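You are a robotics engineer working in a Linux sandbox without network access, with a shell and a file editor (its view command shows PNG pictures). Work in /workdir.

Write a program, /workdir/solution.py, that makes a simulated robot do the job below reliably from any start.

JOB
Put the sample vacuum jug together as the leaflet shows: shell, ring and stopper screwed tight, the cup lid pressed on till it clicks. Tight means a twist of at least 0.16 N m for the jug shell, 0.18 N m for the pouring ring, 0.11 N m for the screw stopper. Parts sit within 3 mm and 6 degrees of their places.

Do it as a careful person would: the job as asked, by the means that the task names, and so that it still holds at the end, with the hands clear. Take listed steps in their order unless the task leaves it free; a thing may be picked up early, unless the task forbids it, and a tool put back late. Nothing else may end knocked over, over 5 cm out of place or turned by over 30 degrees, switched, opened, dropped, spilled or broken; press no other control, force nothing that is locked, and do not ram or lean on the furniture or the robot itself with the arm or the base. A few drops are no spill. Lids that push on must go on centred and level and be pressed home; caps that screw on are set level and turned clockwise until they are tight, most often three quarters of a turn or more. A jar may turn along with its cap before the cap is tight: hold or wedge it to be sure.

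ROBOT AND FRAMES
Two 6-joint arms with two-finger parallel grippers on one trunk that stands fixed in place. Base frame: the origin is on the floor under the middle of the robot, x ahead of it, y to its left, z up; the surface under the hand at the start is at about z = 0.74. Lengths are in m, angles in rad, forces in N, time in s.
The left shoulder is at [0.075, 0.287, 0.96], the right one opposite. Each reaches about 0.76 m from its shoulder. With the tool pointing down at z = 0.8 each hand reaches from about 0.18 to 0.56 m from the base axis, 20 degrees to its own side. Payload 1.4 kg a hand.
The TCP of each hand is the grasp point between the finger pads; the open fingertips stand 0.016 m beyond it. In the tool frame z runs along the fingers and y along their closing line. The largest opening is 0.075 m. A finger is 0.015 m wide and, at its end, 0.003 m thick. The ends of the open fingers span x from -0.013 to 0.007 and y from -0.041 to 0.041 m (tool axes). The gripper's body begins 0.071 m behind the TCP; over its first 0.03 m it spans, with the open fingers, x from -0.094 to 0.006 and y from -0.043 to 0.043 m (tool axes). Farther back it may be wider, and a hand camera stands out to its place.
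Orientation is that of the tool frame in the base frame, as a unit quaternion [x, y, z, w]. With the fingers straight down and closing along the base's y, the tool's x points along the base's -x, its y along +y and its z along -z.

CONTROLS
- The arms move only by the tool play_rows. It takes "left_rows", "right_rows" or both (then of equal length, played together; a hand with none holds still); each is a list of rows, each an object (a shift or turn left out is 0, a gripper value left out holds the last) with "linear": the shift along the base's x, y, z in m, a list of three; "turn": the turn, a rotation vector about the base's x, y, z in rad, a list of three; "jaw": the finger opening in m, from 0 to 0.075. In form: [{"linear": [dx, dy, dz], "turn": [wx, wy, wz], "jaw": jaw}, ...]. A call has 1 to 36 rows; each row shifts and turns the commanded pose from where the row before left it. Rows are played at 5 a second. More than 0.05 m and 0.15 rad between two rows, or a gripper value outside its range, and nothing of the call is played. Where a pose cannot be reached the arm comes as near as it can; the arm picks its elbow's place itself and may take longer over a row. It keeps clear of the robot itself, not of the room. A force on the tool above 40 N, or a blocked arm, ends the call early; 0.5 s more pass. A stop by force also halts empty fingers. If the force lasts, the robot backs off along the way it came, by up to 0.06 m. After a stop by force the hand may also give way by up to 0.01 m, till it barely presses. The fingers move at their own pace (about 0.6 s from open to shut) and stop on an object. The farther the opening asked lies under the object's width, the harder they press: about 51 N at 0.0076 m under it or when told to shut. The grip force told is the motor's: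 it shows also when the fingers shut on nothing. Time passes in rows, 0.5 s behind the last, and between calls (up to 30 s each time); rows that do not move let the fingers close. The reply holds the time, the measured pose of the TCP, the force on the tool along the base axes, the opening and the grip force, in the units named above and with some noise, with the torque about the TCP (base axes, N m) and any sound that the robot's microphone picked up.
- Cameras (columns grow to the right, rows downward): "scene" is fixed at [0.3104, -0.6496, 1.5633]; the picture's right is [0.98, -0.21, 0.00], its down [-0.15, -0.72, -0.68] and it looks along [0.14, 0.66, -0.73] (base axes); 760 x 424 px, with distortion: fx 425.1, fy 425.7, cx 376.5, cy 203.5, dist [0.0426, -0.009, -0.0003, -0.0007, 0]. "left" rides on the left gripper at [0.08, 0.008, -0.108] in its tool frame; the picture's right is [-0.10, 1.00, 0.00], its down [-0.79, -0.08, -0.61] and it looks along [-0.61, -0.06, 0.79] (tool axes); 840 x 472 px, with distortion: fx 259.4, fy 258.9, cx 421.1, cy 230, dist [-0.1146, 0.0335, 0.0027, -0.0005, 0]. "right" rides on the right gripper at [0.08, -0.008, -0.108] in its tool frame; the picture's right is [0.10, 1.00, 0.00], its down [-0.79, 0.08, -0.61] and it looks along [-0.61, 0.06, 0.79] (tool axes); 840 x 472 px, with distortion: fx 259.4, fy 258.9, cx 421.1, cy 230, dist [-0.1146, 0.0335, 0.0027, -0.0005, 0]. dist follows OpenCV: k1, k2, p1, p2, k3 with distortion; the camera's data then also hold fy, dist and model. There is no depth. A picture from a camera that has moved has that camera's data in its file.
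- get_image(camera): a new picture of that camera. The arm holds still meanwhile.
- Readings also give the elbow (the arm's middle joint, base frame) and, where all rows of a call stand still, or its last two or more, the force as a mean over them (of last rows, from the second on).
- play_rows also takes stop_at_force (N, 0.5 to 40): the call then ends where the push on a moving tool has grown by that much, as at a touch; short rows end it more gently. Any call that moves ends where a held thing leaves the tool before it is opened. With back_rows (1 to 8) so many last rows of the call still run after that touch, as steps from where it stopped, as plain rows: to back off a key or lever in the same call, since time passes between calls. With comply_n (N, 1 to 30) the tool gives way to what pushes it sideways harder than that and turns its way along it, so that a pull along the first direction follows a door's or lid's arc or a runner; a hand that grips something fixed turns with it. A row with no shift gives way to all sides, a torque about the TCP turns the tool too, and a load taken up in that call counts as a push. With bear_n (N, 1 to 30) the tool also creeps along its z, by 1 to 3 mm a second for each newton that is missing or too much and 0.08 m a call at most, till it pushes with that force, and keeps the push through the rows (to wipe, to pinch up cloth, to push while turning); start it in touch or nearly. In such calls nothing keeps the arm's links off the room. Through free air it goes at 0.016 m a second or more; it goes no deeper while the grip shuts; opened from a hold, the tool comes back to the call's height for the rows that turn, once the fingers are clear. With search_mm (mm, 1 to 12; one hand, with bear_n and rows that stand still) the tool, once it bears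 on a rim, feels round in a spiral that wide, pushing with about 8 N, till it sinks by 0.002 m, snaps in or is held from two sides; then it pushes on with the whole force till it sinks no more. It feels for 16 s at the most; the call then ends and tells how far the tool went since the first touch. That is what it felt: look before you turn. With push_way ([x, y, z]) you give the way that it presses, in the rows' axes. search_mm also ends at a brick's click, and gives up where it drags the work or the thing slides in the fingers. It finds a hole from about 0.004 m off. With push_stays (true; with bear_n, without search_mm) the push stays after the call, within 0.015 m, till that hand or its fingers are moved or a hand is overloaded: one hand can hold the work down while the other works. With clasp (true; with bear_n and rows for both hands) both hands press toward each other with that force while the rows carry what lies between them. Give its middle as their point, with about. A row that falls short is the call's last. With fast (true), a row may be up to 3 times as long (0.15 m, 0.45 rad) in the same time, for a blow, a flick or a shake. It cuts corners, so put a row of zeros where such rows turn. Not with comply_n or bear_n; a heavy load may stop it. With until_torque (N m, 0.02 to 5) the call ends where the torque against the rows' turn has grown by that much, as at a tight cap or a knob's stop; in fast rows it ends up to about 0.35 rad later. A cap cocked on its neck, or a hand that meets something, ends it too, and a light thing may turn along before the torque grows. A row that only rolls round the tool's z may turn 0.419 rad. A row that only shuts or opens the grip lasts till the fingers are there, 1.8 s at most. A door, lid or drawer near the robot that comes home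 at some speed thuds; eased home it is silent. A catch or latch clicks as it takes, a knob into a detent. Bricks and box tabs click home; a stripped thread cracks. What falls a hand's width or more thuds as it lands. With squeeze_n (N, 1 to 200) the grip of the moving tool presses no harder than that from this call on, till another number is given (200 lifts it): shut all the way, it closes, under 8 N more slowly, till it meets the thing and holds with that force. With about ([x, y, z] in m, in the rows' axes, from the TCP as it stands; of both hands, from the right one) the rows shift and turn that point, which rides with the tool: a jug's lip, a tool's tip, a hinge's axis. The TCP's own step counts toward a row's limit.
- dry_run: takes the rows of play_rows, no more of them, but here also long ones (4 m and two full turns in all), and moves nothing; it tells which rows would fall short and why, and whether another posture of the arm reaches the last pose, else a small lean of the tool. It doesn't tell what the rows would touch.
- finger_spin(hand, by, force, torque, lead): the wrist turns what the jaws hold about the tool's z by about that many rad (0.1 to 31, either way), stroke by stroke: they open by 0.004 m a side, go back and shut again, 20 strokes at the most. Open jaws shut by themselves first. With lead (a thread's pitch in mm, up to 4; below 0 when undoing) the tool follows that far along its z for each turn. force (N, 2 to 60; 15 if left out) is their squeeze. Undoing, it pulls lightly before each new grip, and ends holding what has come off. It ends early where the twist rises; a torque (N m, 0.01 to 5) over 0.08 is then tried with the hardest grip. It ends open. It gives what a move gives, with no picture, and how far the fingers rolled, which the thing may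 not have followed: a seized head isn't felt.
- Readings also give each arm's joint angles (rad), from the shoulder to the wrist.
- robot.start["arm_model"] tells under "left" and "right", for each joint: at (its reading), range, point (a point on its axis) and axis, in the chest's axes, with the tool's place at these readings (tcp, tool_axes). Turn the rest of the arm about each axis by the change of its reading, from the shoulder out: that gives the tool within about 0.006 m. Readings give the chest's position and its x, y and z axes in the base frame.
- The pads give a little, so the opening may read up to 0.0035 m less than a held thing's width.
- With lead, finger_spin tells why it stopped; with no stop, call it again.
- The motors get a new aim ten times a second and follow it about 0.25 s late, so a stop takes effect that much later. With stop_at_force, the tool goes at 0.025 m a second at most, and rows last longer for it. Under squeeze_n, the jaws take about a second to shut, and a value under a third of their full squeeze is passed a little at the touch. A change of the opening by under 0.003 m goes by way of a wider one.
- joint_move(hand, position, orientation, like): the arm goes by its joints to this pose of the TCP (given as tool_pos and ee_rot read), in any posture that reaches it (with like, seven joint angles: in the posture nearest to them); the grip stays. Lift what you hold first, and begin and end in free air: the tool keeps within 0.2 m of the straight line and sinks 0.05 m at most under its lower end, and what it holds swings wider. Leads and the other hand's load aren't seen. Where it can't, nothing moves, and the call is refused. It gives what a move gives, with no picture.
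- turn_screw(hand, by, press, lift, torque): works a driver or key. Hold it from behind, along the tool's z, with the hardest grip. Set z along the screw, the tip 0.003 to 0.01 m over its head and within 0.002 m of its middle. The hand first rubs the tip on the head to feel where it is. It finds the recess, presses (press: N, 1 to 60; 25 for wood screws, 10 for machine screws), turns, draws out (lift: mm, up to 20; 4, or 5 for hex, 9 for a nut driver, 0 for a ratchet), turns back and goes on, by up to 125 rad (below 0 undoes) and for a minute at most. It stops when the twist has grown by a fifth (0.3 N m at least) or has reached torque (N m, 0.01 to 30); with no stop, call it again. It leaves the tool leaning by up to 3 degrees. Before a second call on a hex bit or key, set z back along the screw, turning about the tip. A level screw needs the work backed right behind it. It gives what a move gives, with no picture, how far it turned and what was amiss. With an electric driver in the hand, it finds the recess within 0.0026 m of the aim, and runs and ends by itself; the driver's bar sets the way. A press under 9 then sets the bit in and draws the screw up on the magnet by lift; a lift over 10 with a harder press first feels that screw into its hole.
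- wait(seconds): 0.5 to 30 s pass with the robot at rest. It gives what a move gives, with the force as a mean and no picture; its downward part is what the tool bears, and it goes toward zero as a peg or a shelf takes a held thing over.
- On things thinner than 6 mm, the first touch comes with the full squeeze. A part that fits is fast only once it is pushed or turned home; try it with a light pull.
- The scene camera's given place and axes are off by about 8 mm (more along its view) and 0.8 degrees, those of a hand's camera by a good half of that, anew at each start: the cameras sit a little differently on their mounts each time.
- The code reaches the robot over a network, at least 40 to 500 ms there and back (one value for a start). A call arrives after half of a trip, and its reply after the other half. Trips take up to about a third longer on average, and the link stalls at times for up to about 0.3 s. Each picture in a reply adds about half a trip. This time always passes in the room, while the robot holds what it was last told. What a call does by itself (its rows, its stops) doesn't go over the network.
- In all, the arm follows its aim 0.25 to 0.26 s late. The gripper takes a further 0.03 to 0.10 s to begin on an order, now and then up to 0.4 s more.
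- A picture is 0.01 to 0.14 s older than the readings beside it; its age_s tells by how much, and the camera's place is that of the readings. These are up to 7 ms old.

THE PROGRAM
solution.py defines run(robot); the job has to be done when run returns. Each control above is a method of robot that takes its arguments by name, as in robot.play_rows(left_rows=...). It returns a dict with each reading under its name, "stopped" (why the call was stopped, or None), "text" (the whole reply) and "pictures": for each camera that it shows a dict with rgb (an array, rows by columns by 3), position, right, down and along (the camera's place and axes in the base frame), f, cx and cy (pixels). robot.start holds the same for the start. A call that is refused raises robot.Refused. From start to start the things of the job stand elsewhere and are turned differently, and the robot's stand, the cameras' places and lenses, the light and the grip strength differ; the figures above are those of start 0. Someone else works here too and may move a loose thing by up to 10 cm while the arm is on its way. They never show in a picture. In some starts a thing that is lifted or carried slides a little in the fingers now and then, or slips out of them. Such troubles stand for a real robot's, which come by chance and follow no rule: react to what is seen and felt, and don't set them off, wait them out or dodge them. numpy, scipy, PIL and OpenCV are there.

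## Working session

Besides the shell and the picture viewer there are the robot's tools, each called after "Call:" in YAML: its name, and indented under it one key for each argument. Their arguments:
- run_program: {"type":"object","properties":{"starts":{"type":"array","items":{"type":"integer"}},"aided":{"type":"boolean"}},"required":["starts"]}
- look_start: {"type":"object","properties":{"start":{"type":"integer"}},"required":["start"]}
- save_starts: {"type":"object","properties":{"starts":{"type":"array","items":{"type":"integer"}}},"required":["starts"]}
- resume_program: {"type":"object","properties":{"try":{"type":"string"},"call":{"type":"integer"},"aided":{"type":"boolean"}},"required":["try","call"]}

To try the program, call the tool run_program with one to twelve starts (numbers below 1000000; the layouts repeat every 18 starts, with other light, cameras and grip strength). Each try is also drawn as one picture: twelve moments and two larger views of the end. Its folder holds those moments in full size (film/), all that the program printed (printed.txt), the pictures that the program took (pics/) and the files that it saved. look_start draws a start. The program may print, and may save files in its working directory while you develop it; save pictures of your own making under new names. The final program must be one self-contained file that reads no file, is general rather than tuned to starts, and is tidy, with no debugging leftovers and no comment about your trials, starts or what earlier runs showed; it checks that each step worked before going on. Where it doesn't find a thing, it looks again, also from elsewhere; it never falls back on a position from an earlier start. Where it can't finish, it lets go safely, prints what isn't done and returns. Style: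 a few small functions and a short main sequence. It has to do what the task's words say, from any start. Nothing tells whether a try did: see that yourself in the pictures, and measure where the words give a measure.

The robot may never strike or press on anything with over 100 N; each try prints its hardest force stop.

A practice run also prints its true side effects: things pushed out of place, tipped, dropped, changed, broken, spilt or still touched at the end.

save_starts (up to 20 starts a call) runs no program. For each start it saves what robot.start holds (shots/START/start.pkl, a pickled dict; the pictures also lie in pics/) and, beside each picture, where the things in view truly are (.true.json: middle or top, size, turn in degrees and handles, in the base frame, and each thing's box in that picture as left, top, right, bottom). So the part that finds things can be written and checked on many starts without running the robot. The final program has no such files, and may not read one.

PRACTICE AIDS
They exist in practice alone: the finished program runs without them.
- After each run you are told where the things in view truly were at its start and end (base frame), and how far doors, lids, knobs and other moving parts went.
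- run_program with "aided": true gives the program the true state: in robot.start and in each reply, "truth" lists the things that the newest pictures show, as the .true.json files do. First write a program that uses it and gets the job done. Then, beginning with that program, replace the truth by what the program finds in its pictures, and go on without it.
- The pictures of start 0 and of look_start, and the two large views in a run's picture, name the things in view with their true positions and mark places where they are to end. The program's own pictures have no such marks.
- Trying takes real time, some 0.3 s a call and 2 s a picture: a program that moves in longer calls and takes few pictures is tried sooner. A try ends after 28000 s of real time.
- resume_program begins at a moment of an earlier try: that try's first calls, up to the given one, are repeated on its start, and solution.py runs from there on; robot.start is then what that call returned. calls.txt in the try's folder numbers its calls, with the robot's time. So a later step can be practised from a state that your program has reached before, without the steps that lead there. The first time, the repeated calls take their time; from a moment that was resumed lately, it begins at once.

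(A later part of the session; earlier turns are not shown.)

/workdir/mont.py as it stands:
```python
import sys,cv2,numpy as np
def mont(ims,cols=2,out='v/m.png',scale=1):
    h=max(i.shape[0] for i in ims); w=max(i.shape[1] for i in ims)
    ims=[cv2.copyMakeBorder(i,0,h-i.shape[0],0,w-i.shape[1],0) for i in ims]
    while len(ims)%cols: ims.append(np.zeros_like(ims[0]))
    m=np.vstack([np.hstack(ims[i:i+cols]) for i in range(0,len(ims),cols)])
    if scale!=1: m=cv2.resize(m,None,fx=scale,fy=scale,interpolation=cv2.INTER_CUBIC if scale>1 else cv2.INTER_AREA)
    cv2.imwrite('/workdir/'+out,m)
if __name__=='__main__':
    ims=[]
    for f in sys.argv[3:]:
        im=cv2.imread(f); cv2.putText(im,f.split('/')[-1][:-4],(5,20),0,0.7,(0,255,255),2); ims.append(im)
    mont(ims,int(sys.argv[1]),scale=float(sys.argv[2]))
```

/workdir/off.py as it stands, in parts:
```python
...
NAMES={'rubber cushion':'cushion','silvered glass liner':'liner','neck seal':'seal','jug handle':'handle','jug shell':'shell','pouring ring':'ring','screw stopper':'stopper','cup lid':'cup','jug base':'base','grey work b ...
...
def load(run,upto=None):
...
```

```bash
cd /workdir && cat off.py t20.py t52.py t55.py t53.py; cat src/old_viewpoint.txt
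```

```text
# offline helpers: load src modules and recorded runs
import pickle,time,glob,sys,os
for f in sorted(glob.glob('/workdir/src/[a-z]_*.py')): exec(compile(open(f).read(),f,'exec'))
from mont import mont
log=print if os.environ.get('V') else (lambda *a:None)
np.set_printoptions(precision=3,suppress=True,linewidth=200)
NAMES={'rubber cushion':'cushion','silvered glass liner':'liner','neck seal':'seal','jug handle':'handle','jug shell':'shell','pouring ring':'ring','screw stopper':'stopper','cup lid':'cup','jug base':'base','grey work board':'board'}
class Fake:
    def __init__(s,start): s.start=start
def load(run,upto=None):
    start,calls=pickle.load(open(f'/workdir/runs/{run}/rec.pkl','rb'))
    arms=[Arm(Fake(start),n) for n in SIDE]
    views=[];truth={};scene=None
    for n,k,r in [("s",{},start)]+calls[:upto]:
        for t in r.get('truth',[]) or []:
            if t['name'] in NAMES: truth[NAMES[t['name']]]=t
        if 'left_tool_pos' in r:
            for a in arms: a.read(r)
        if n=='get_image':
            if k['camera']=='scene': scene=r['pictures']['scene']
            else:
                a=arms[k['camera']=='right']; views.append(View(a,r['pictures'][a.name]))
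    return arms,views,truth,scene
def draw(view,things,scale=1,crop=None,col=(0,255,255),mask=True):
    im=np.ascontiguousarray(np.clip(view.rgb*view.arm.gain,0,255).astype('uint8')[:,:,::-1])
    o=np.zeros(2)
    if crop is not None:
        o=np.array(crop[:2]); M=np.array([[scale,0,-o[0]*scale],[0,scale,-o[1]*scale]],float)
        im=cv2.warpAffine(im,M,(int(crop[2]*scale),int(crop[3]*scale)),flags=cv2.INTER_CUBIC)
    elif scale!=1: im=cv2.warpAffine(im,np.array([[scale,0,0],[0,scale,0]],float),(int(840*scale),int(472*scale)),flags=cv2.INTER_CUBIC)
    if mask and crop is None and scale==1:
        cs,_=cv2.findContours(view.mask,cv2.RETR_LIST,cv2.CHAIN_APPROX_SIMPLE); cv2.drawContours(im,cs,-1,(255,0,255),1)
    for t in things:
        p,_=view.outline(t,t.pose,things)
        if len(p):
            for u in (view.project(p)-o)*scale: cv2.circle(im,(int(u[0]*16),int(u[1]*16)),10,col,-1,cv2.LINE_AA,4)
    return im
def zoom(view,things,point,size,n=320,**k):
    c=view.project(np.array(point,float)); h=size/2*view.focal[0]/max(0.02,carry(inverse(view.pose),np.array(point,float))[2])
    im=draw(view,things,n/(2*h),(c[0]-h,c[1]-h,2*h+.01,2*h+.01),**k)
    return im[:n,:n]
def calibrated(run):
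    arms,views,truth,scene=load(run,32); views=views[:14]
    for a in arms: balance(a,[v for v in views if v.arm is a]); fit_mount(a,[v for v in views if v.arm is a])
    board=rough_calibration(views,arms); adjust(views,{board:doubt((20,20,0),(0,0,5))},(24,12,6,3),arms=arms)
    return arms,views,truth,board
class _U(pickle.Unpickler):  # dev
    def persistent_load(s,n): return globals().get(n)
def kept(path,fresh=True):
    n,truth,(views,things)=_U(open(path,'rb')).load()
    for v in views:
        if not hasattr(v.arm,'gain'): balance(v.arm,[v])
    if fresh:
        for t in things:
            if t.name=='board': t.__init__(t.pose)
            else: t.__init__(t.name,t.pose)
    return views,things,truth
def named(things,n): return next(t for t in things if t.name==n)
def ck(path):
    n,truth,b=_U(open(path,'rb')).load(); b.board=Board(b.board.pose)
    for p in b.parts.values(): p.__init__(p.name,p.pose)
    return b,truth
from off import *
# usage: t20.py part size keepfiles...
n=sys.argv[1]; size=float(sys.argv[2]); ims=[]
for f in sys.argv[3:]:
    views,things,truth=kept(f); p=named(things,n)
    for v in views:
        c=carry(p.pose,p.middle)
        ims+=[zoom(v,[],c,size,n=420),zoom(v,things,c,size,n=420)]
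mont(ims,4)
from off import *
n=sys.argv[1]; size=float(sys.argv[2]); ims=[]
for f in sys.argv[3:]:
    views,things,truth=kept(f); p=named(things,n); c=carry(p.pose,p.middle)
    views=sorted([v for v in views if v.shows(v.project(c[None]))[0]] or views,key=lambda v:np.linalg.norm(v.pose[:3,3]-c))[:4]
    for v in views:
        start=p.pose
        print(f[-28:],'colour',round(colour_share(p,[v]),2),'edges',round(adjust([v],{p:doubt(1,1)},(4,2.5),things)[p],2)); p.pose=start
        ims+=[zoom(v,[],c,size,n=360),zoom(v,things,c,size,n=360)]
mont(ims,4)
from off import *
ims=[]
for f in sys.argv[1:]:
    views,things,truth=kept(f); v=views[0]
    im=draw(v,things); cv2.putText(im,f[5:],(5,20),0,0.6,(0,0,255),2); ims.append(cv2.resize(im,(630,354),interpolation=cv2.INTER_AREA))
mont(ims,3)
from off import *
# truth changes of one part over a run
run,name=sys.argv[1:3]
start,calls=pickle.load(open(f'runs/{run}/rec.pkl','rb')); last=None
for n,(c,k,r) in enumerate([('s',{},start)]+calls):
    for t in r.get('truth') or []:
        if NAMES.get(t['name'])==name:
            v=np.r_[np.array(t['centre'])/MM,t['yaw'],t['tilt']]
            if last is None or np.abs(v-last).max()>1.5: print(n,round(r.get('clock',0)),v,'(seen before at',seen if last is not None else None,')'); last=v
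            seen=n

    def viewpoint(self, arm, point, distance, elevation):
        """Joint angles at which the arm's camera has a clear sight of point, or None."""
        options, home = [], np.arctan2(point[1] - 0.3 * arm.side, point[0] - 0.06)
        for spread in np.linspace(0.3, 1.5, 600):
            yaw, down, farther, twist = RANDOM.normal(size=4) * spread * (0.7, 0.2, 0.08, 1.0)
            ray = tool_pose(point, home + yaw, np.pi / 2 - np.clip(elevation + down, 0.1, 1.5)) @ shift(z=-distance - abs(farther))
            tool = ray @ turn(2, twist + np.pi / 2) @ turn(0, -0.33) @ turn(1, RANDOM.uniform(-0.5, 0.5)) @ inverse(arm.mount)
            options.append((strain(arm, tool) + (down / 0.2) ** 2 + (farther / 0.07) ** 2, tool))
        for cost, tool in sorted(options, key=lambda option: option[0]):
            q, eye = arm.joints(tool), (tool @ arm.mount)[:3, 3]
            sight = np.linspace(eye, point + 0.09 * unit(eye - point), 12)
            if cost < np.inf and self.clearance(arm, q, arm.width) > 0.025 and all(thing.distance(sight).min() > 0.01 for thing in self.things):
                return q
        return None
```

```bash
cd /workdir && ls runs/016_start39/keep | grep -E "inspect_(stopper|cup)" | tr '\n' ' '; K=runs/016_start39/keep; python3 t20.py stopper 0.11 $K/616_inspect_stopper.pkl $K/619_inspect_stopper.pkl $K/693_inspect_stopper.pkl $K/1100_inspect_stopper.pkl $K/1258_inspect_cup.pkl $K/1309_inspect_cup.pkl
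```

```text
1033_inspect_stopper.pkl 1038_inspect_stopper.pkl 1062_inspect_stopper.pkl 1096_inspect_stopper.pkl 1100_inspect_stopper.pkl 1137_inspect_stopper.pkl 1142_inspect_stopper.pkl 1160_inspect_stopper.pkl 1194_inspect_stopper.pkl 1200_inspect_stopper.pkl 1221_inspect_stopper.pkl 1255_inspect_cup.pkl 1258_inspect_cup.pkl 1309_inspect_cup.pkl 616_inspect_stopper.pkl 619_inspect_stopper.pkl 623_inspect_stopper.pkl 660_inspect_stopper.pkl 664_inspect_stopper.pkl 693_inspect_stopper.pkl 730_inspect_stopper.pkl 734_inspect_stopper.pkl 763_inspect_stopper.pkl 800_inspect_stopper.pkl 804_inspect_stopper.pkl 841_inspect_stopper.pkl 846_inspect_stopper.pkl 883_inspect_stopper.pkl 889_inspect_stopper.pkl 926_inspect_stopper.pkl 932_inspect_stopper.pkl 962_inspect_stopper.pkl 999_inspect_stopper.pkl 
```

View /workdir/v/m.png

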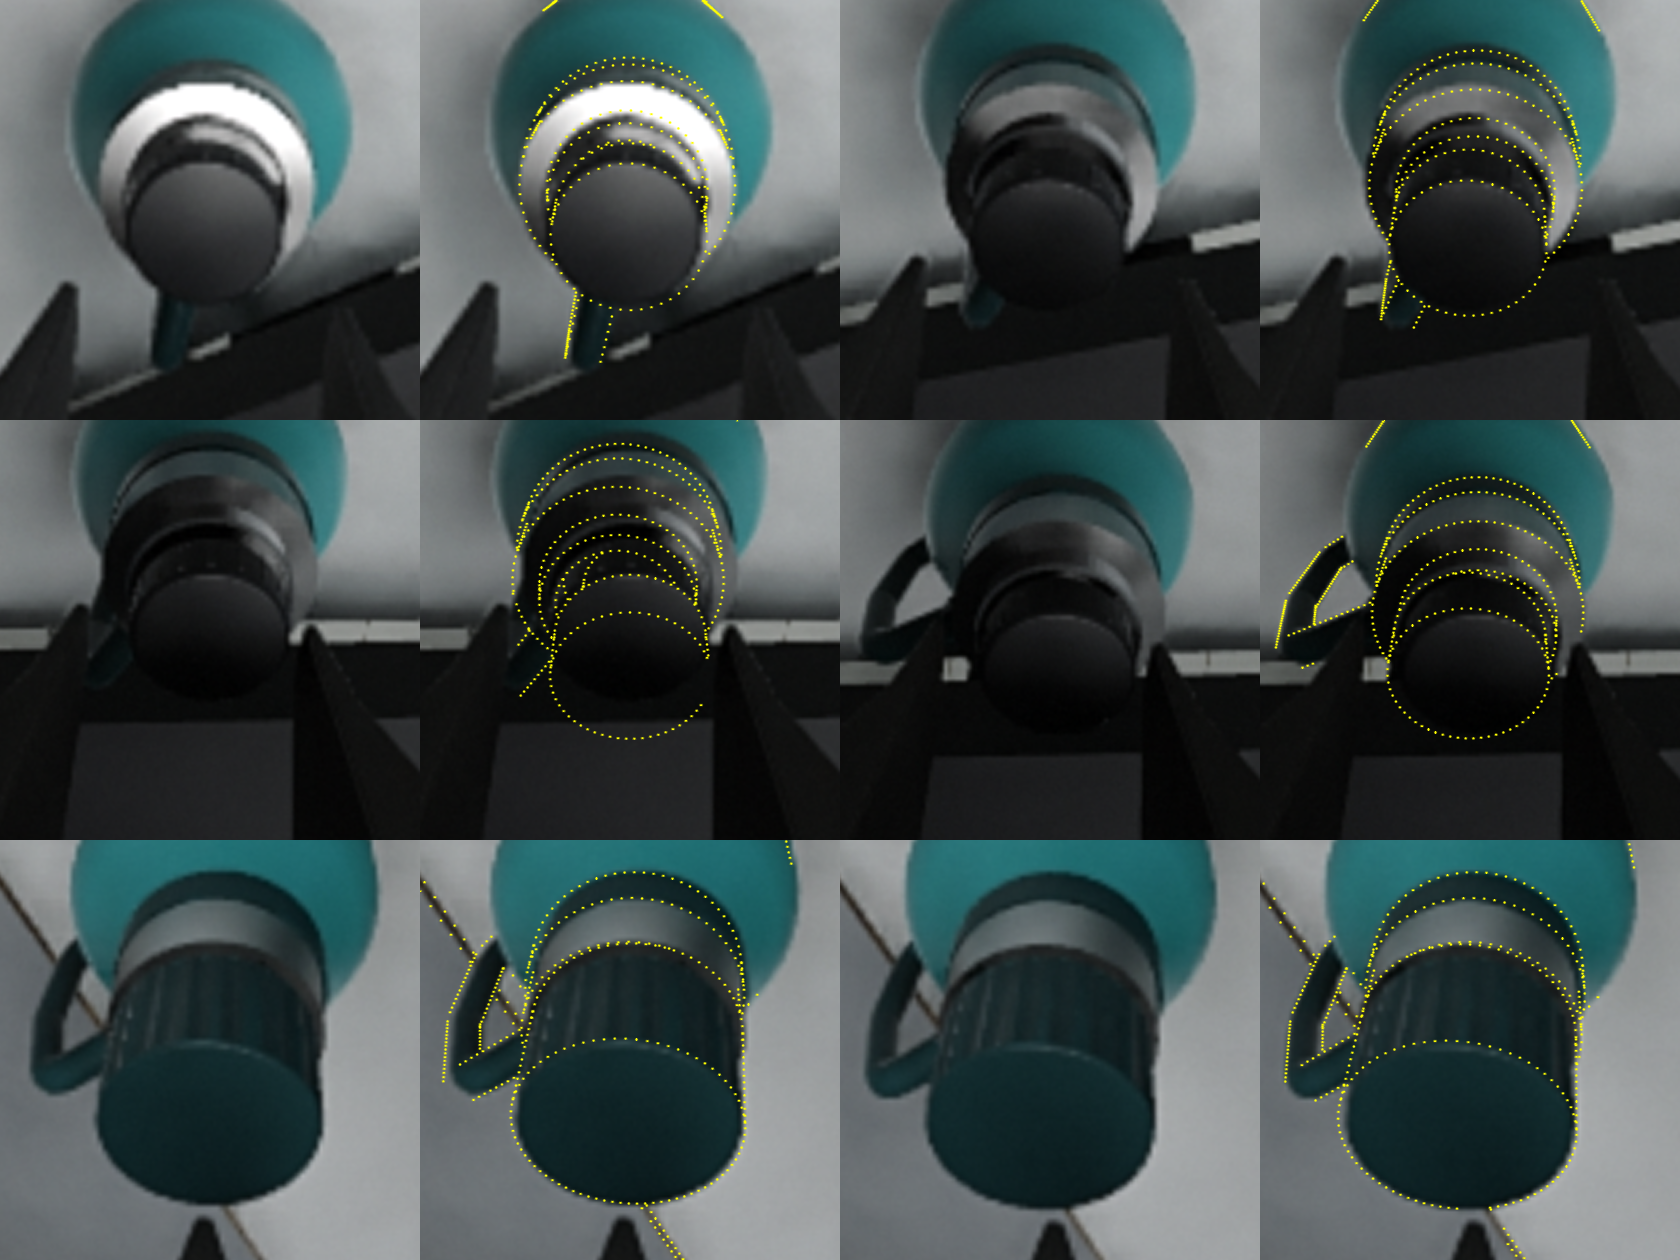

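```bash
cd /workdir && f() { grep -v -E "^\[[0-9]+\]   (sink|turn|fit|loose)|checkpoint|\] find " runs/$1/out.txt; }; echo ==42; f 016_start42 | grep -E "liner|TROUBLE|at grasp" | cut -c1-200 | head -24; echo ==52;  f 016_start52 | grep -E "liner|TROUBLE|at grasp|closed" | cut -c1-200 | head -30; python3 t53.py 016_start42 liner; python3 t53.py 016_start52 liner
```

```text
==42
[32] liner 0.51 [-0.486  0.275  0.009] lean 90.3/91 age 0
[44]  at grasp [-0.34   0.617  0.49   0.216 -0.255 -0.115] [-0.4  0.   0.8] [ 1.594 -0.449  0.846  0.     0.     0.   ]
[68]  at grasp [-0.321 -0.094 -0.945 -0.158  0.052 -0.075] [-0.6  0.3  0.7] [ 1.663 -1.006 -1.725  0.     0.     0.   ]
[97] plan liner 2000 0 inf
[97] plan liner 6000 0 inf
[97] plan liner 30000 0 inf
[97] plan liner 2000 9 inf
[97] plan liner 6000 33 inf
[97] plan liner 30000 170 inf
[97] TROUBLE the liner is out of reach
[129] plan liner 2000 0 inf
[129] plan liner 6000 0 inf
[129] plan liner 30000 0 inf
[129] plan liner 2000 4 inf
[129] plan liner 6000 29 inf
[129] plan liner 30000 157 inf
[129] TROUBLE the liner is out of reach
[161] plan liner 2000 0 inf
[161] plan liner 6000 0 inf
[161] plan liner 30000 0 inf
[161] plan liner 2000 6 inf
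[161] plan liner 6000 38 inf
[161] plan liner 30000 156 inf
[161] TROUBLE the liner is out of reach
==52
[32] liner 0.57 [-1.292 -0.476  0.396] lean 90.6/91 age 0
[37]  at grasp [-0.487  0.472 -0.396  0.068 -0.154  0.072] [-0.3  0.2  1. ] [ 0.998 -0.418 -1.368  0.     0.     0.   ]
[38]  closed 0.002 [-1.1  0.3 -0.3]
[60]  at grasp [0.582 0.447 0.715 0.306 0.077 0.042] [-0.5  0.1 -0.2] [-1.928  0.746 -1.13   0.     0.     0.   ]
[61]  closed 0.0 [-0.3  1.  -0.2]
[61] TROUBLE the fingers have not shut on the cushion
[102]  at grasp [-0.656 -0.33   0.42   0.232 -0.031 -0.015] [-0.2 -0.2  0.1] [-0.2    1.731 -1.11   0.     0.     0.   ]
[103]  closed 0.056 [ 1.3 -0.5 -0.2]
[134] plan liner 2000 0 inf
[134] plan liner 6000 0 inf
[134] plan liner 30000 0 inf
[134] plan liner 2000 4 inf
[134] plan liner 6000 2 inf
[134] plan liner 30000 28 inf
[134] TROUBLE the liner is out of reach
[166] plan liner 2000 0 inf
[166] plan liner 6000 0 inf
[166] plan liner 30000 0 inf
[166] plan liner 2000 2 inf
[166] plan liner 6000 4 inf
[166] plan liner 30000 16 inf
[166] TROUBLE the liner is out of reach
[198] plan liner 2000 0 inf
[198] plan liner 6000 0 inf
[198] plan liner 30000 0 inf
[198] plan liner 2000 1 inf
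[198] plan liner 6000 3 inf
[198] plan liner 30000 22 inf
[198] TROUBLE the liner is out of reach
[230] plan liner 2000 0 inf
0 0 [266. 266. 779. -91.  91.] (seen before at None )
0 0 [242. 248. 779. -91.  91.] (seen before at None )
```

```bash
cd /workdir && f() { grep -v -E "^\[[0-9]+\]   (sink|turn|fit|loose)|checkpoint|\] find " runs/$1/out.txt; }; echo ==48; f 016_start48 | grep -E "cup|TROUBLE|HEARD|press" | cut -c1-170 | head -40; echo ==44;  f 016_start44 | grep -B4 -E "TROUBLE the fingers" | cut -c1-200 | head -12; echo ==36;  f 016_start36 | grep -B3 -E "TROUBLE the .* arm" | cut -c1-250 | head -12
```

```text
==48
[32] cup 0.87 [-1.769 -0.038  0.   ] lean 0.0/0 age 0
[151] TROUBLE the jug is not where it was
[168] TROUBLE the liner has not stayed where it was put
[244] TROUBLE the jug is not where it was
[310] TROUBLE the jug is not where it was
[461] TROUBLE the jug is not where it was
[518] TROUBLE the jug is not where it was
[580] TROUBLE the jug is not where it was
[849] TROUBLE the right arm was stopped: stopped in row 5 (right hand): the held thing left the tool; the commanded pose is now the measured one
[1309] plan cup 2000 1 0.25
[1311] pick cup right width 0.054 tilt 15 match 0.65 moved [2.35  0.503 0.193 0.459 0.178 0.   ] off truth [0.066 0.398 0.193] lean 0.5/0 age 0
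[1319]  measure cup 0.72 [ 0.423  0.231 -0.258 -0.226 -0.43  -0.009] off truth [-0.391  0.236  1.227] lean 0.7/1 age 0
[1321]  measure cup 0.76 [ 0.048  0.002 -0.102  0.057 -0.084  0.001] off truth [-2.927 -0.283 -0.053] lean 0.5/1 age 0
[1326]  measure cup 0.67 [-0.371  0.047 -0.266 -0.039  0.149 -0.006] off truth [-1.575 -0.653 -0.013] lean 0.2/1 age 0
[1340]  rests cup 0 0.5902655874593377
[1344] inspect cup right 0.58 [-0.803  0.483  1.087] [-2.952 -0.554 -0.527] lean 0.8/0 age 0
[1347] inspect cup right 0.44 [-1.325 -5.014  3.872] [-4.023 -4.919  2.255] lean 1.9/0 age 0
[1349]   press 3 [ 0.792  2.951  1.016  0.772 -0.234 -0.071] [-0.2  1.1  3.5]
[1350]   press 6 [ 2.911  3.233  2.243  1.122 -0.547 -0.074] [-1.  -0.5  4. ]
[1351]   press 9 [ 3.006  3.636  2.536  1.121 -0.547 -0.074] [0.7 0.7 7.2]
[1352]   press 12 [ 3.409  3.964  3.038  1.265 -0.639 -0.071] [ 0.5 -1.  10.9]
[1353]   press 15 [ 3.11   4.376  3.527  1.358 -0.702 -0.068] [ 0.1  0.8 13.4]
[1354]   press 18 [ 3.12   4.886  4.211  1.411 -0.823 -0.097] [-0.1  0.2 16.8]
[1355]   press 21 [ 4.639  4.625  4.241  1.561 -0.914 -0.265] [-0.2  0.2 19.1]
[1356]   press 24 [ 4.943  6.306  6.219  2.034 -1.224 -0.195] [-0.6 -0.6 21.2]
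[1357]   press 27 [ 5.23   7.411  9.109  2.557 -1.567 -0.067] [ 0.8  0.5 24.4]
[1358]   press 30 [ 6.033  7.943 10.403  2.653 -1.736 -0.087] [ 1.3  1.3 28.7]
[1359]   press 33 [ 6.647  7.462 11.012  2.693 -1.889 -0.121] [ 0.   0.7 26.9]
[1359] TROUBLE the cup does not click
[1394] on jug? cup 0.67 [-0.461 -2.09   3.79 ] [-2.433  0.071 -0.196] lean 0.7/0 age 0
[1396] inspect cup right 0.56 [-2.612 -6.665  6.186] [-4.224 -3.987  2.198] lean 1.9/0 age 0
[1401]   press 3 [ 1.422  3.47   1.048  0.551 -0.264 -0.005] [0.1 0.2 3.2]
[1402]   press 6 [ 2.636  4.627  2.049  0.837 -0.45  -0.112] [-0.1 -1.   5.4]
[1403]   press 9 [ 2.931  4.743  2.552  0.886 -0.48  -0.111] [-1.3 -0.4  8.1]
[1404]   press 12 [ 3.427  4.87   3.159  0.983 -0.542 -0.108] [-0.8  0.  10.5]
[1405]   press 15 [ 3.826  4.781  3.566  0.984 -0.541 -0.223] [ 0.3  0.1 14.2]
[1406]   press 18 [ 3.742  5.506  4.049  1.19  -0.743 -0.121] [-0.2 -0.2 16.4]
[1407]   press 21 [ 4.648  6.338  4.349  1.373 -0.886  0.005] [ 0.5 -0.1 19.6]
[1408]   press 24 [ 6.239  7.329  6.562  1.73  -1.067 -0.152] [-0.1  1.9 22.8]
[1409]   press 27 [ 7.144  8.061  9.666  2.384 -1.531 -0.14 ] [-0.8  1.3 23.2]
==44
[637] plan stopper 2000 1 0.19
[639] pick stopper right width 0.0375 tilt 18 match 0.66 moved [ 1.414  1.62   0.277  0.818 -0.757  0.   ] off truth [0.275 1.291 0.275] lean 1.1/0 age 0
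[645]  at grasp [ 0.136 -0.335 -0.605 -0.018  0.351 -0.101] [-0.5 -0.8 -0.2] [ 0.002  2.414 -2.31   0.     0.     0.   ]
[646]  closed 0.0 [ 0.3 -0.7  0.2]
[646] TROUBLE the fingers have not shut on the stopper
==36
[438]  at grasp [ 0.11   0.204 -0.007  0.154  0.02   0.081] [-0.1 -1.3 -1.3] [0.114 0.712 0.868 0.    0.    0.   ]
[439]  closed 0.0507 [-0.3 -0.6 -0.1]
[441]  measure shell 0.62 [ 1.334  1.448 -0.349  0.081 -0.221 -0.059] off truth [-2.703  1.793  1.296] lean 0.7/1 age 0
[442] TROUBLE the left arm was stopped: stopped in row 8 (left hand): the held thing left the tool; the commanded pose is now the measured one
```

```bash
cd /workdir && cat > t56.py <<'E'
from off import *
for run in sys.argv[1:]:
    start,calls=pickle.load(open(f'runs/{run}/rec.pkl','rb')); last=None; out=[]
    for n,(c,k,r) in enumerate([('s',{},start)]+calls):
        if r.get('heard') or 'heard' in r.get('text',''): out.append(f"{n}:heard={r.get('heard')}")
        T={NAMES.get(t['name']):t for t in r.get('truth') or []}
        if 'cup' in T and T['cup']['centre'][2]>0.9:
            v=(round(T['cup']['centre'][2]*1000,1),T['cup']['tilt'],[round(T[x]['centre'][2]*1000,1) for x in ('shell','ring','stopper') if x in T],np.round((np.array(T['cup']['centre'])-T['ring']['centre'])[:2]*1000,1).tolist() if 'ring' in T else None)
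            if v!=last: out.append(f"{n}:{v}"); last=v
    print(run,*out,sep='\n   ')
E
for r in 016_start39 016_start48 016_start40 016_start44 016_start50 014_start7; do python3 t56.py $r | cut -c1-150 | head -14; done; grep -E "press|rests cup" runs/016_start40/out.txt runs/016_start44/out.txt runs/016_start50/out.txt| cut -c1-140
```

```text
016_start39
   1232:(997.0, 1, [834.0, 917.0, 925.0], [2.0, 0.0])
   1234:(973.0, 1, [834.0, 917.0, 925.0], [0.0, 1.0])
   1235:(971.0, 1, [834.0, 917.0, 925.0], [-2.0, 1.0])
   1236:(960.0, 1, [834.0, 917.0, 925.0], [-2.0, 1.0])
   1238:(957.0, 1, [834.0, 917.0, 925.0], [-1.0, 1.0])
   1239:(954.0, 1, [834.0, 917.0, 925.0], [-1.0, 1.0])
   1240:(952.0, 1, [834.0, 917.0, 925.0], [-1.0, 0.0])
   1241:(952.0, 1, [834.0, 917.0, 925.0], [0.0, 1.0])
   1243:(949.0, 1, [834.0, 917.0, 925.0], [0.0, 0.0])
   1244:(948.0, 1, [834.0, 917.0, 925.0], [0.0, 0.0])
   1246:(946.0, 1, [834.0, 917.0, 925.0], [0.0, 0.0])
   1247:(944.0, 1, [834.0, 917.0, 925.0], [0.0, 0.0])
   1248:(943.0, 1, [834.0, 917.0, 925.0], [0.0, 0.0])
016_start48
   1320:(994.0, 1, [834.0, 917.0, 925.0], [4.0, 2.0])
   1322:(972.0, 1, [834.0, 917.0, 925.0], [0.0, -1.0])
   1323:(971.0, 1, [834.0, 917.0, 925.0], [0.0, -2.0])
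   1324:(972.0, 1, [834.0, 917.0, 925.0], [0.0, -1.0])
   1325:(962.0, 1, [834.0, 917.0, 925.0], [-1.0, 0.0])
   1327:(962.0, 0, [834.0, 917.0, 925.0], [0.0, 1.0])
   1328:(958.0, 1, [834.0, 917.0, 925.0], [0.0, 0.0])
   1329:(955.0, 1, [834.0, 917.0, 925.0], [-1.0, -1.0])
   1330:(953.0, 1, [834.0, 917.0, 925.0], [-1.0, 0.0])
   1331:(952.0, 0, [834.0, 917.0, 925.0], [0.0, 0.0])
   1332:(950.0, 1, [834.0, 917.0, 925.0], [-1.0, -1.0])
   1333:(948.0, 0, [834.0, 917.0, 925.0], [-1.0, 0.0])
   1335:(946.0, 0, [834.0, 917.0, 925.0], [-1.0, 0.0])
016_start40
   872:(1001.0, 4, [834.0, 917.0, 925.0], [46.0, -20.0])
   873:(997.0, 0, [834.0, 917.0, 925.0], [6.0, 0.0])
   875:(969.0, 1, [834.0, 917.0, 925.0], [5.0, -2.0])
   876:(971.0, 0, [834.0, 917.0, 925.0], [3.0, -1.0])
   877:(971.0, 0, [834.0, 917.0, 925.0], [2.0, -1.0])
   878:(971.0, 0, [834.0, 917.0, 925.0], [1.0, 0.0])
   879:(963.0, 1, [834.0, 917.0, 925.0], [1.0, 1.0])
   880:(961.0, 1, [834.0, 917.0, 925.0], [1.0, 0.0])
   882:(957.0, 1, [834.0, 917.0, 925.0], [-1.0, 1.0])
   883:(955.0, 1, [834.0, 917.0, 925.0], [-1.0, 0.0])
   884:(954.0, 1, [834.0, 917.0, 925.0], [-1.0, 1.0])
   885:(953.0, 1, [834.0, 917.0, 925.0], [-1.0, 1.0])
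   886:(952.0, 1, [834.0, 917.0, 925.0], [-1.0, 1.0])
016_start44
   864:(996.0, 1, [834.0, 917.0, 925.0], [1.0, -2.0])
   866:(969.0, 1, [834.0, 917.0, 925.0], [-2.0, -3.0])
   867:(970.0, 1, [834.0, 917.0, 925.0], [-1.0, -2.0])
   868:(971.0, 1, [834.0, 917.0, 925.0], [-1.0, -2.0])
   869:(972.0, 1, [834.0, 917.0, 925.0], [0.0, -2.0])
   870:(962.0, 2, [834.0, 917.0, 925.0], [0.0, 0.0])
   871:(959.0, 1, [834.0, 917.0, 925.0], [-1.0, -1.0])
   872:(960.0, 1, [834.0, 917.0, 925.0], [-1.0, -1.0])
   874:(960.0, 1, [834.0, 917.0, 925.0], [0.0, 0.0])
   876:(955.0, 1, [834.0, 917.0, 925.0], [-1.0, -1.0])
   877:(954.0, 1, [834.0, 917.0, 925.0], [0.0, 0.0])
   878:(953.0, 1, [834.0, 917.0, 925.0], [0.0, 0.0])
   879:(952.0, 1, [834.0, 917.0, 925.0], [-1.0, 0.0])
016_start50
   1213:(996.0, 1, [834.0, 917.0, 925.0], [0.0, -1.0])
   1215:(970.0, 2, [834.0, 917.0, 925.0], [-1.0, 1.0])
   1216:(973.0, 2, [834.0, 917.0, 925.0], [-1.0, 2.0])
   1217:(972.0, 2, [834.0, 917.0, 925.0], [0.0, 1.0])
   1218:(960.0, 2, [834.0, 917.0, 925.0], [-1.0, 0.0])
   1219:(961.0, 2, [834.0, 917.0, 925.0], [0.0, 0.0])
   1221:(960.0, 2, [834.0, 917.0, 925.0], [0.0, 2.0])
   1222:(957.0, 2, [834.0, 917.0, 925.0], [0.0, 0.0])
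   1223:(956.0, 2, [834.0, 917.0, 925.0], [1.0, 1.0])
   1224:(955.0, 2, [834.0, 917.0, 925.0], [1.0, 1.0])
   1225:(954.0, 2, [834.0, 917.0, 925.0], [1.0, 1.0])
   1226:(951.0, 2, [834.0, 917.0, 925.0], [1.0, 1.0])
   1227:(949.0, 2, [834.0, 917.0, 925.0], [1.0, 0.0])
014_start7
   1008:(991.0, 1, [834.0, 917.0, 925.0], [1.0, 4.0])
   1010:(970.0, 1, [834.0, 917.0, 925.0], [-2.0, 4.0])
   1011:(970.0, 1, [834.0, 917.0, 925.0], [0.0, 2.0])
   1012:(971.0, 0, [834.0, 917.0, 925.0], [0.0, 1.0])
   1013:(961.0, 0, [834.0, 917.0, 925.0], [1.0, 1.0])
   1014:(961.0, 0, [834.0, 917.0, 925.0], [1.0, 0.0])
   1015:(960.0, 0, [834.0, 917.0, 925.0], [1.0, 0.0])
   1017:(955.0, 0, [834.0, 917.0, 925.0], [0.0, 0.0])
   1018:(953.0, 0, [834.0, 917.0, 925.0], [0.0, 0.0])
   1021:(952.0, 1, [834.0, 917.0, 925.0], [0.0, -1.0])
   1022:(952.0, 1, [834.0, 917.0, 925.0], [0.0, 0.0])
   1026:(950.0, 0, [834.0, 917.0, 925.0], [-1.0, 1.0])
   1028:(949.0, 1, [834.0, 917.0, 925.0], [0.0, 0.0])
runs/016_start40/out.txt:[902]  rests cup 0 1.5831063928593014
runs/016_start40/out.txt:[913]   press 3 [-0.509 -2.223 -0.86  -0.168  0.128 -0.228] [ 0.4 -1.3  4.2]
runs/016_start40/out.txt:[914]   press 6 [ 0.638 -1.554  0.152 -0.239  0.212  0.02 ] [0.6 0.2 5.2]
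runs/016_start40/out.txt:[915]   press 9 [ 0.984 -3.011  1.193 -0.59  -0.075 -0.099] [0.2 0.2 8.3]
runs/016_start40/out.txt:[916]   press 12 [ 1.206 -3.638  1.765 -0.765 -0.22  -0.101] [-0.5  0.2  9.4]
runs/016_start40/out.txt:[917]   press 15 [ 0.994 -3.346  2.768 -0.766 -0.22  -0.101] [ 0.2  0.4 12.9]
runs/016_start44/out.txt:[885]  rests cup 0 1.2559127939868464
runs/016_start44/out.txt:[899]   press 3 [ 1.912 -1.639 -0.85  -0.571 -0.618 -0.003] [-0.4 -0.1  4.4]
runs/016_start44/out.txt:[900]   press 6 [ 2.033 -1.993 -0.371 -0.343 -0.72   0.018] [-0.4 -0.2  6.6]
runs/016_start44/out.txt:[901]   press 9 [ 3.317 -1.84   0.649 -0.504 -0.703  0.264] [-0.2  0.5  9.6]
runs/016_start44/out.txt:[902]   press 12 [ 2.029 -2.32   1.318 -0.465 -0.834  0.027] [ 0.3 -0.8 12.1]
runs/016_start50/out.txt:[1235]  rests cup 0 0.8257032093720307
runs/016_start50/out.txt:[1247]   press 3 [-0.254  0.012 -1.019 -0.468  0.144  0.407] [-0.3  0.1  3.4]
runs/016_start50/out.txt:[1248]   press 6 [ 0.619  0.191 -0.425 -0.627  0.242  0.393] [-0.5  1.1  6.2]
runs/016_start50/out.txt:[1249]   press 9 [ 0.116 -1.461  0.264 -0.789  0.171  0.201] [0.8 0.1 7.9]
runs/016_start50/out.txt:[1250]   press 12 [-0.012 -1.394  1.251 -1.018  0.261  0.237] [-0.5 -1.  11.8]
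```

```bash
cd /workdir && sed -i "s/if v!=last: out/if v!=last and v[0]<944: out/" t56.py; for r in 016_start39 016_start48 016_start40 016_start44 016_start50 014_start7; do python3 t56.py $r | cut -c1-150 | head -12; done; python3 - <<'E'
import pickle
start,calls=pickle.load(open('/workdir/runs/016_start48/rec.pkl','rb'))
print(calls[1350][2]['text'][:1500]); print([t for t in calls[1346][2]['truth'] if 'cup' in t['name']])
E
```

```text
016_start39
   1248:(943.0, 1, [834.0, 917.0, 925.0], [0.0, 0.0])
   1249:(941.0, 1, [834.0, 917.0, 925.0], [0.0, 0.0])
   1251:(940.0, 1, [834.0, 917.0, 925.0], [0.0, 0.0])
   1252:(941.0, 1, [834.0, 917.0, 925.0], [0.0, 0.0])
   1253:(941.0, 0, [834.0, 917.0, 925.0], [0.0, 0.0])
   1262:(940.0, 0, [834.0, 917.0, 925.0], [0.0, 0.0])
   1263:(940.0, 3, [834.0, 917.0, 925.0], [0.0, 0.0])
   1264:(940.0, 3, [834.0, 917.0, 925.0], [0.0, -1.0])
   1268:(940.0, 3, [834.0, 917.0, 925.0], [-1.0, -1.0])
   1273:(940.0, 3, [834.0, 917.0, 925.0], [0.0, -1.0])
   1274:(940.0, 3, [834.0, 917.0, 925.0], [-1.0, 0.0])
016_start48
   1337:(943.0, 0, [834.0, 917.0, 925.0], [-1.0, -1.0])
   1338:(941.0, 0, [834.0, 917.0, 925.0], [-1.0, 0.0])
   1339:(940.0, 0, [834.0, 917.0, 925.0], [-1.0, 0.0])
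   1340:(940.0, 0, [834.0, 917.0, 925.0], [0.0, 0.0])
   1341:(941.0, 0, [834.0, 917.0, 925.0], [0.0, 0.0])
   1349:(940.0, 0, [834.0, 917.0, 925.0], [0.0, 0.0])
   1350:(940.0, 3, [834.0, 917.0, 925.0], [-1.0, -1.0])
   1352:(940.0, 3, [834.0, 917.0, 925.0], [-1.0, 0.0])
   1358:(940.0, 2, [834.0, 917.0, 925.0], [0.0, -1.0])
   1359:(940.0, 2, [834.0, 917.0, 925.0], [-1.0, -1.0])
   1361:(940.0, 3, [834.0, 917.0, 925.0], [-1.0, -1.0])
016_start40
   900:(941.0, 1, [834.0, 917.0, 925.0], [0.0, 0.0])
   901:(941.0, 1, [834.0, 917.0, 925.0], [0.0, 1.0])
   902:(941.0, 1, [834.0, 917.0, 925.0], [0.0, 0.0])
   904:(941.0, 0, [834.0, 917.0, 925.0], [0.0, 0.0])
   913:(940.0, 0, [834.0, 917.0, 925.0], [0.0, 1.0])
   915:(940.0, 2, [834.0, 917.0, 925.0], [0.0, 0.0])
   917:heard=snap
   917:(939.0, 1, [834.0, 917.0, 925.0], [0.0, 0.0])
   919:(939.0, 0, [834.0, 917.0, 925.0], [0.0, 0.0])
016_start44
   884:(942.0, 1, [834.0, 917.0, 925.0], [0.0, 0.0])
   885:(941.0, 1, [834.0, 917.0, 925.0], [0.0, 0.0])
   887:(941.0, 0, [834.0, 917.0, 925.0], [0.0, -1.0])
   894:(941.0, 0, [834.0, 917.0, 925.0], [0.0, 0.0])
   899:(940.0, 0, [834.0, 917.0, 925.0], [0.0, 0.0])
   901:(940.0, 2, [834.0, 917.0, 925.0], [-1.0, 0.0])
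   902:heard=snap
   902:(939.0, 0, [834.0, 917.0, 925.0], [0.0, 0.0])
016_start50
   1233:(942.0, 2, [834.0, 917.0, 925.0], [1.0, 0.0])
   1234:(942.0, 2, [834.0, 917.0, 925.0], [1.0, 1.0])
   1235:(941.0, 2, [834.0, 917.0, 925.0], [1.0, 1.0])
   1236:(942.0, 2, [834.0, 917.0, 925.0], [1.0, 0.0])
   1237:(941.0, 0, [834.0, 917.0, 925.0], [0.0, 0.0])
   1247:(940.0, 0, [834.0, 917.0, 925.0], [1.0, 0.0])
   1248:(940.0, 0, [834.0, 917.0, 925.0], [0.0, 0.0])
   1249:(940.0, 2, [834.0, 917.0, 925.0], [0.0, 0.0])
   1250:heard=snap
   1250:(939.0, 0, [834.0, 917.0, 925.0], [0.0, 0.0])
014_start7
   1032:(943.0, 1, [834.0, 917.0, 925.0], [-1.0, 0.0])
   1033:(941.0, 1, [834.0, 917.0, 925.0], [0.0, 0.0])
   1035:(941.0, 1, [834.0, 917.0, 925.0], [0.0, -1.0])
   1036:(940.0, 1, [834.0, 917.0, 925.0], [0.0, -1.0])
   1037:(940.0, 1, [834.0, 917.0, 925.0], [0.0, 0.0])
   1038:(941.0, 1, [834.0, 917.0, 925.0], [0.0, 0.0])
   1039:(941.0, 0, [834.0, 917.0, 925.0], [0.0, -1.0])
   1048:(940.0, 0, [834.0, 917.0, 925.0], [0.0, 0.0])
   1049:(940.0, 0, [834.0, 917.0, 925.0], [0.0, -1.0])
   1050:(940.0, 2, [834.0, 917.0, 925.0], [0.0, 0.0])
   1051:heard=snap
clock: 2568.5
left_tool_pos: [0.206, 0.5166, 1.0224]
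left_ee_rot: [-0.254, 0.963, 0.061, 0.073]
left_contact_force: [0.2, -0.4, 0.7]
left_moment: [0.01, 0.03, -0.03]
left_width: 0.0515
left_grasp_force: 0.0
left_joint angles: [-0.908, -0.052, 0.0, 1.695, 1.307, 1.58, -0.393]
left_elbow: [0.064, 0.305, 1.2239]
right_tool_pos: [0.249, -0.0098, 0.9778]
right_ee_rot: [-0.507, 0.845, 0.082, 0.149]
right_contact_force: [0.7, 0.7, 7.2]
right_moment: [-0.02, 0.0, 0.02]
right_width: 0.0
right_grasp_force: 42.1
right_joint angles: [0.997, 0.133, 0.0, 1.689, 0.979, 1.555, -0.082]
right_elbow: [0.0898, -0.2539, 1.222]
right joints allow a turn about the tool's z of: [2.269, -2.094]
chest position: [-0.0001, -0.0, 0.9601]
chest axes: [[1.0, 0.0, 0.0001], [0.0, 1.0, 0.0], [-0.0001, 0.0, 1.0]]
[{'name': 'cup lid', 'centre': [0.255, 0.001, 0.941], 'size': [0.054, 0.054, 0.034], 'yaw': -31.0, 'tilt': 0, 'foot_top_z': [0.924, 0.958]}]
```

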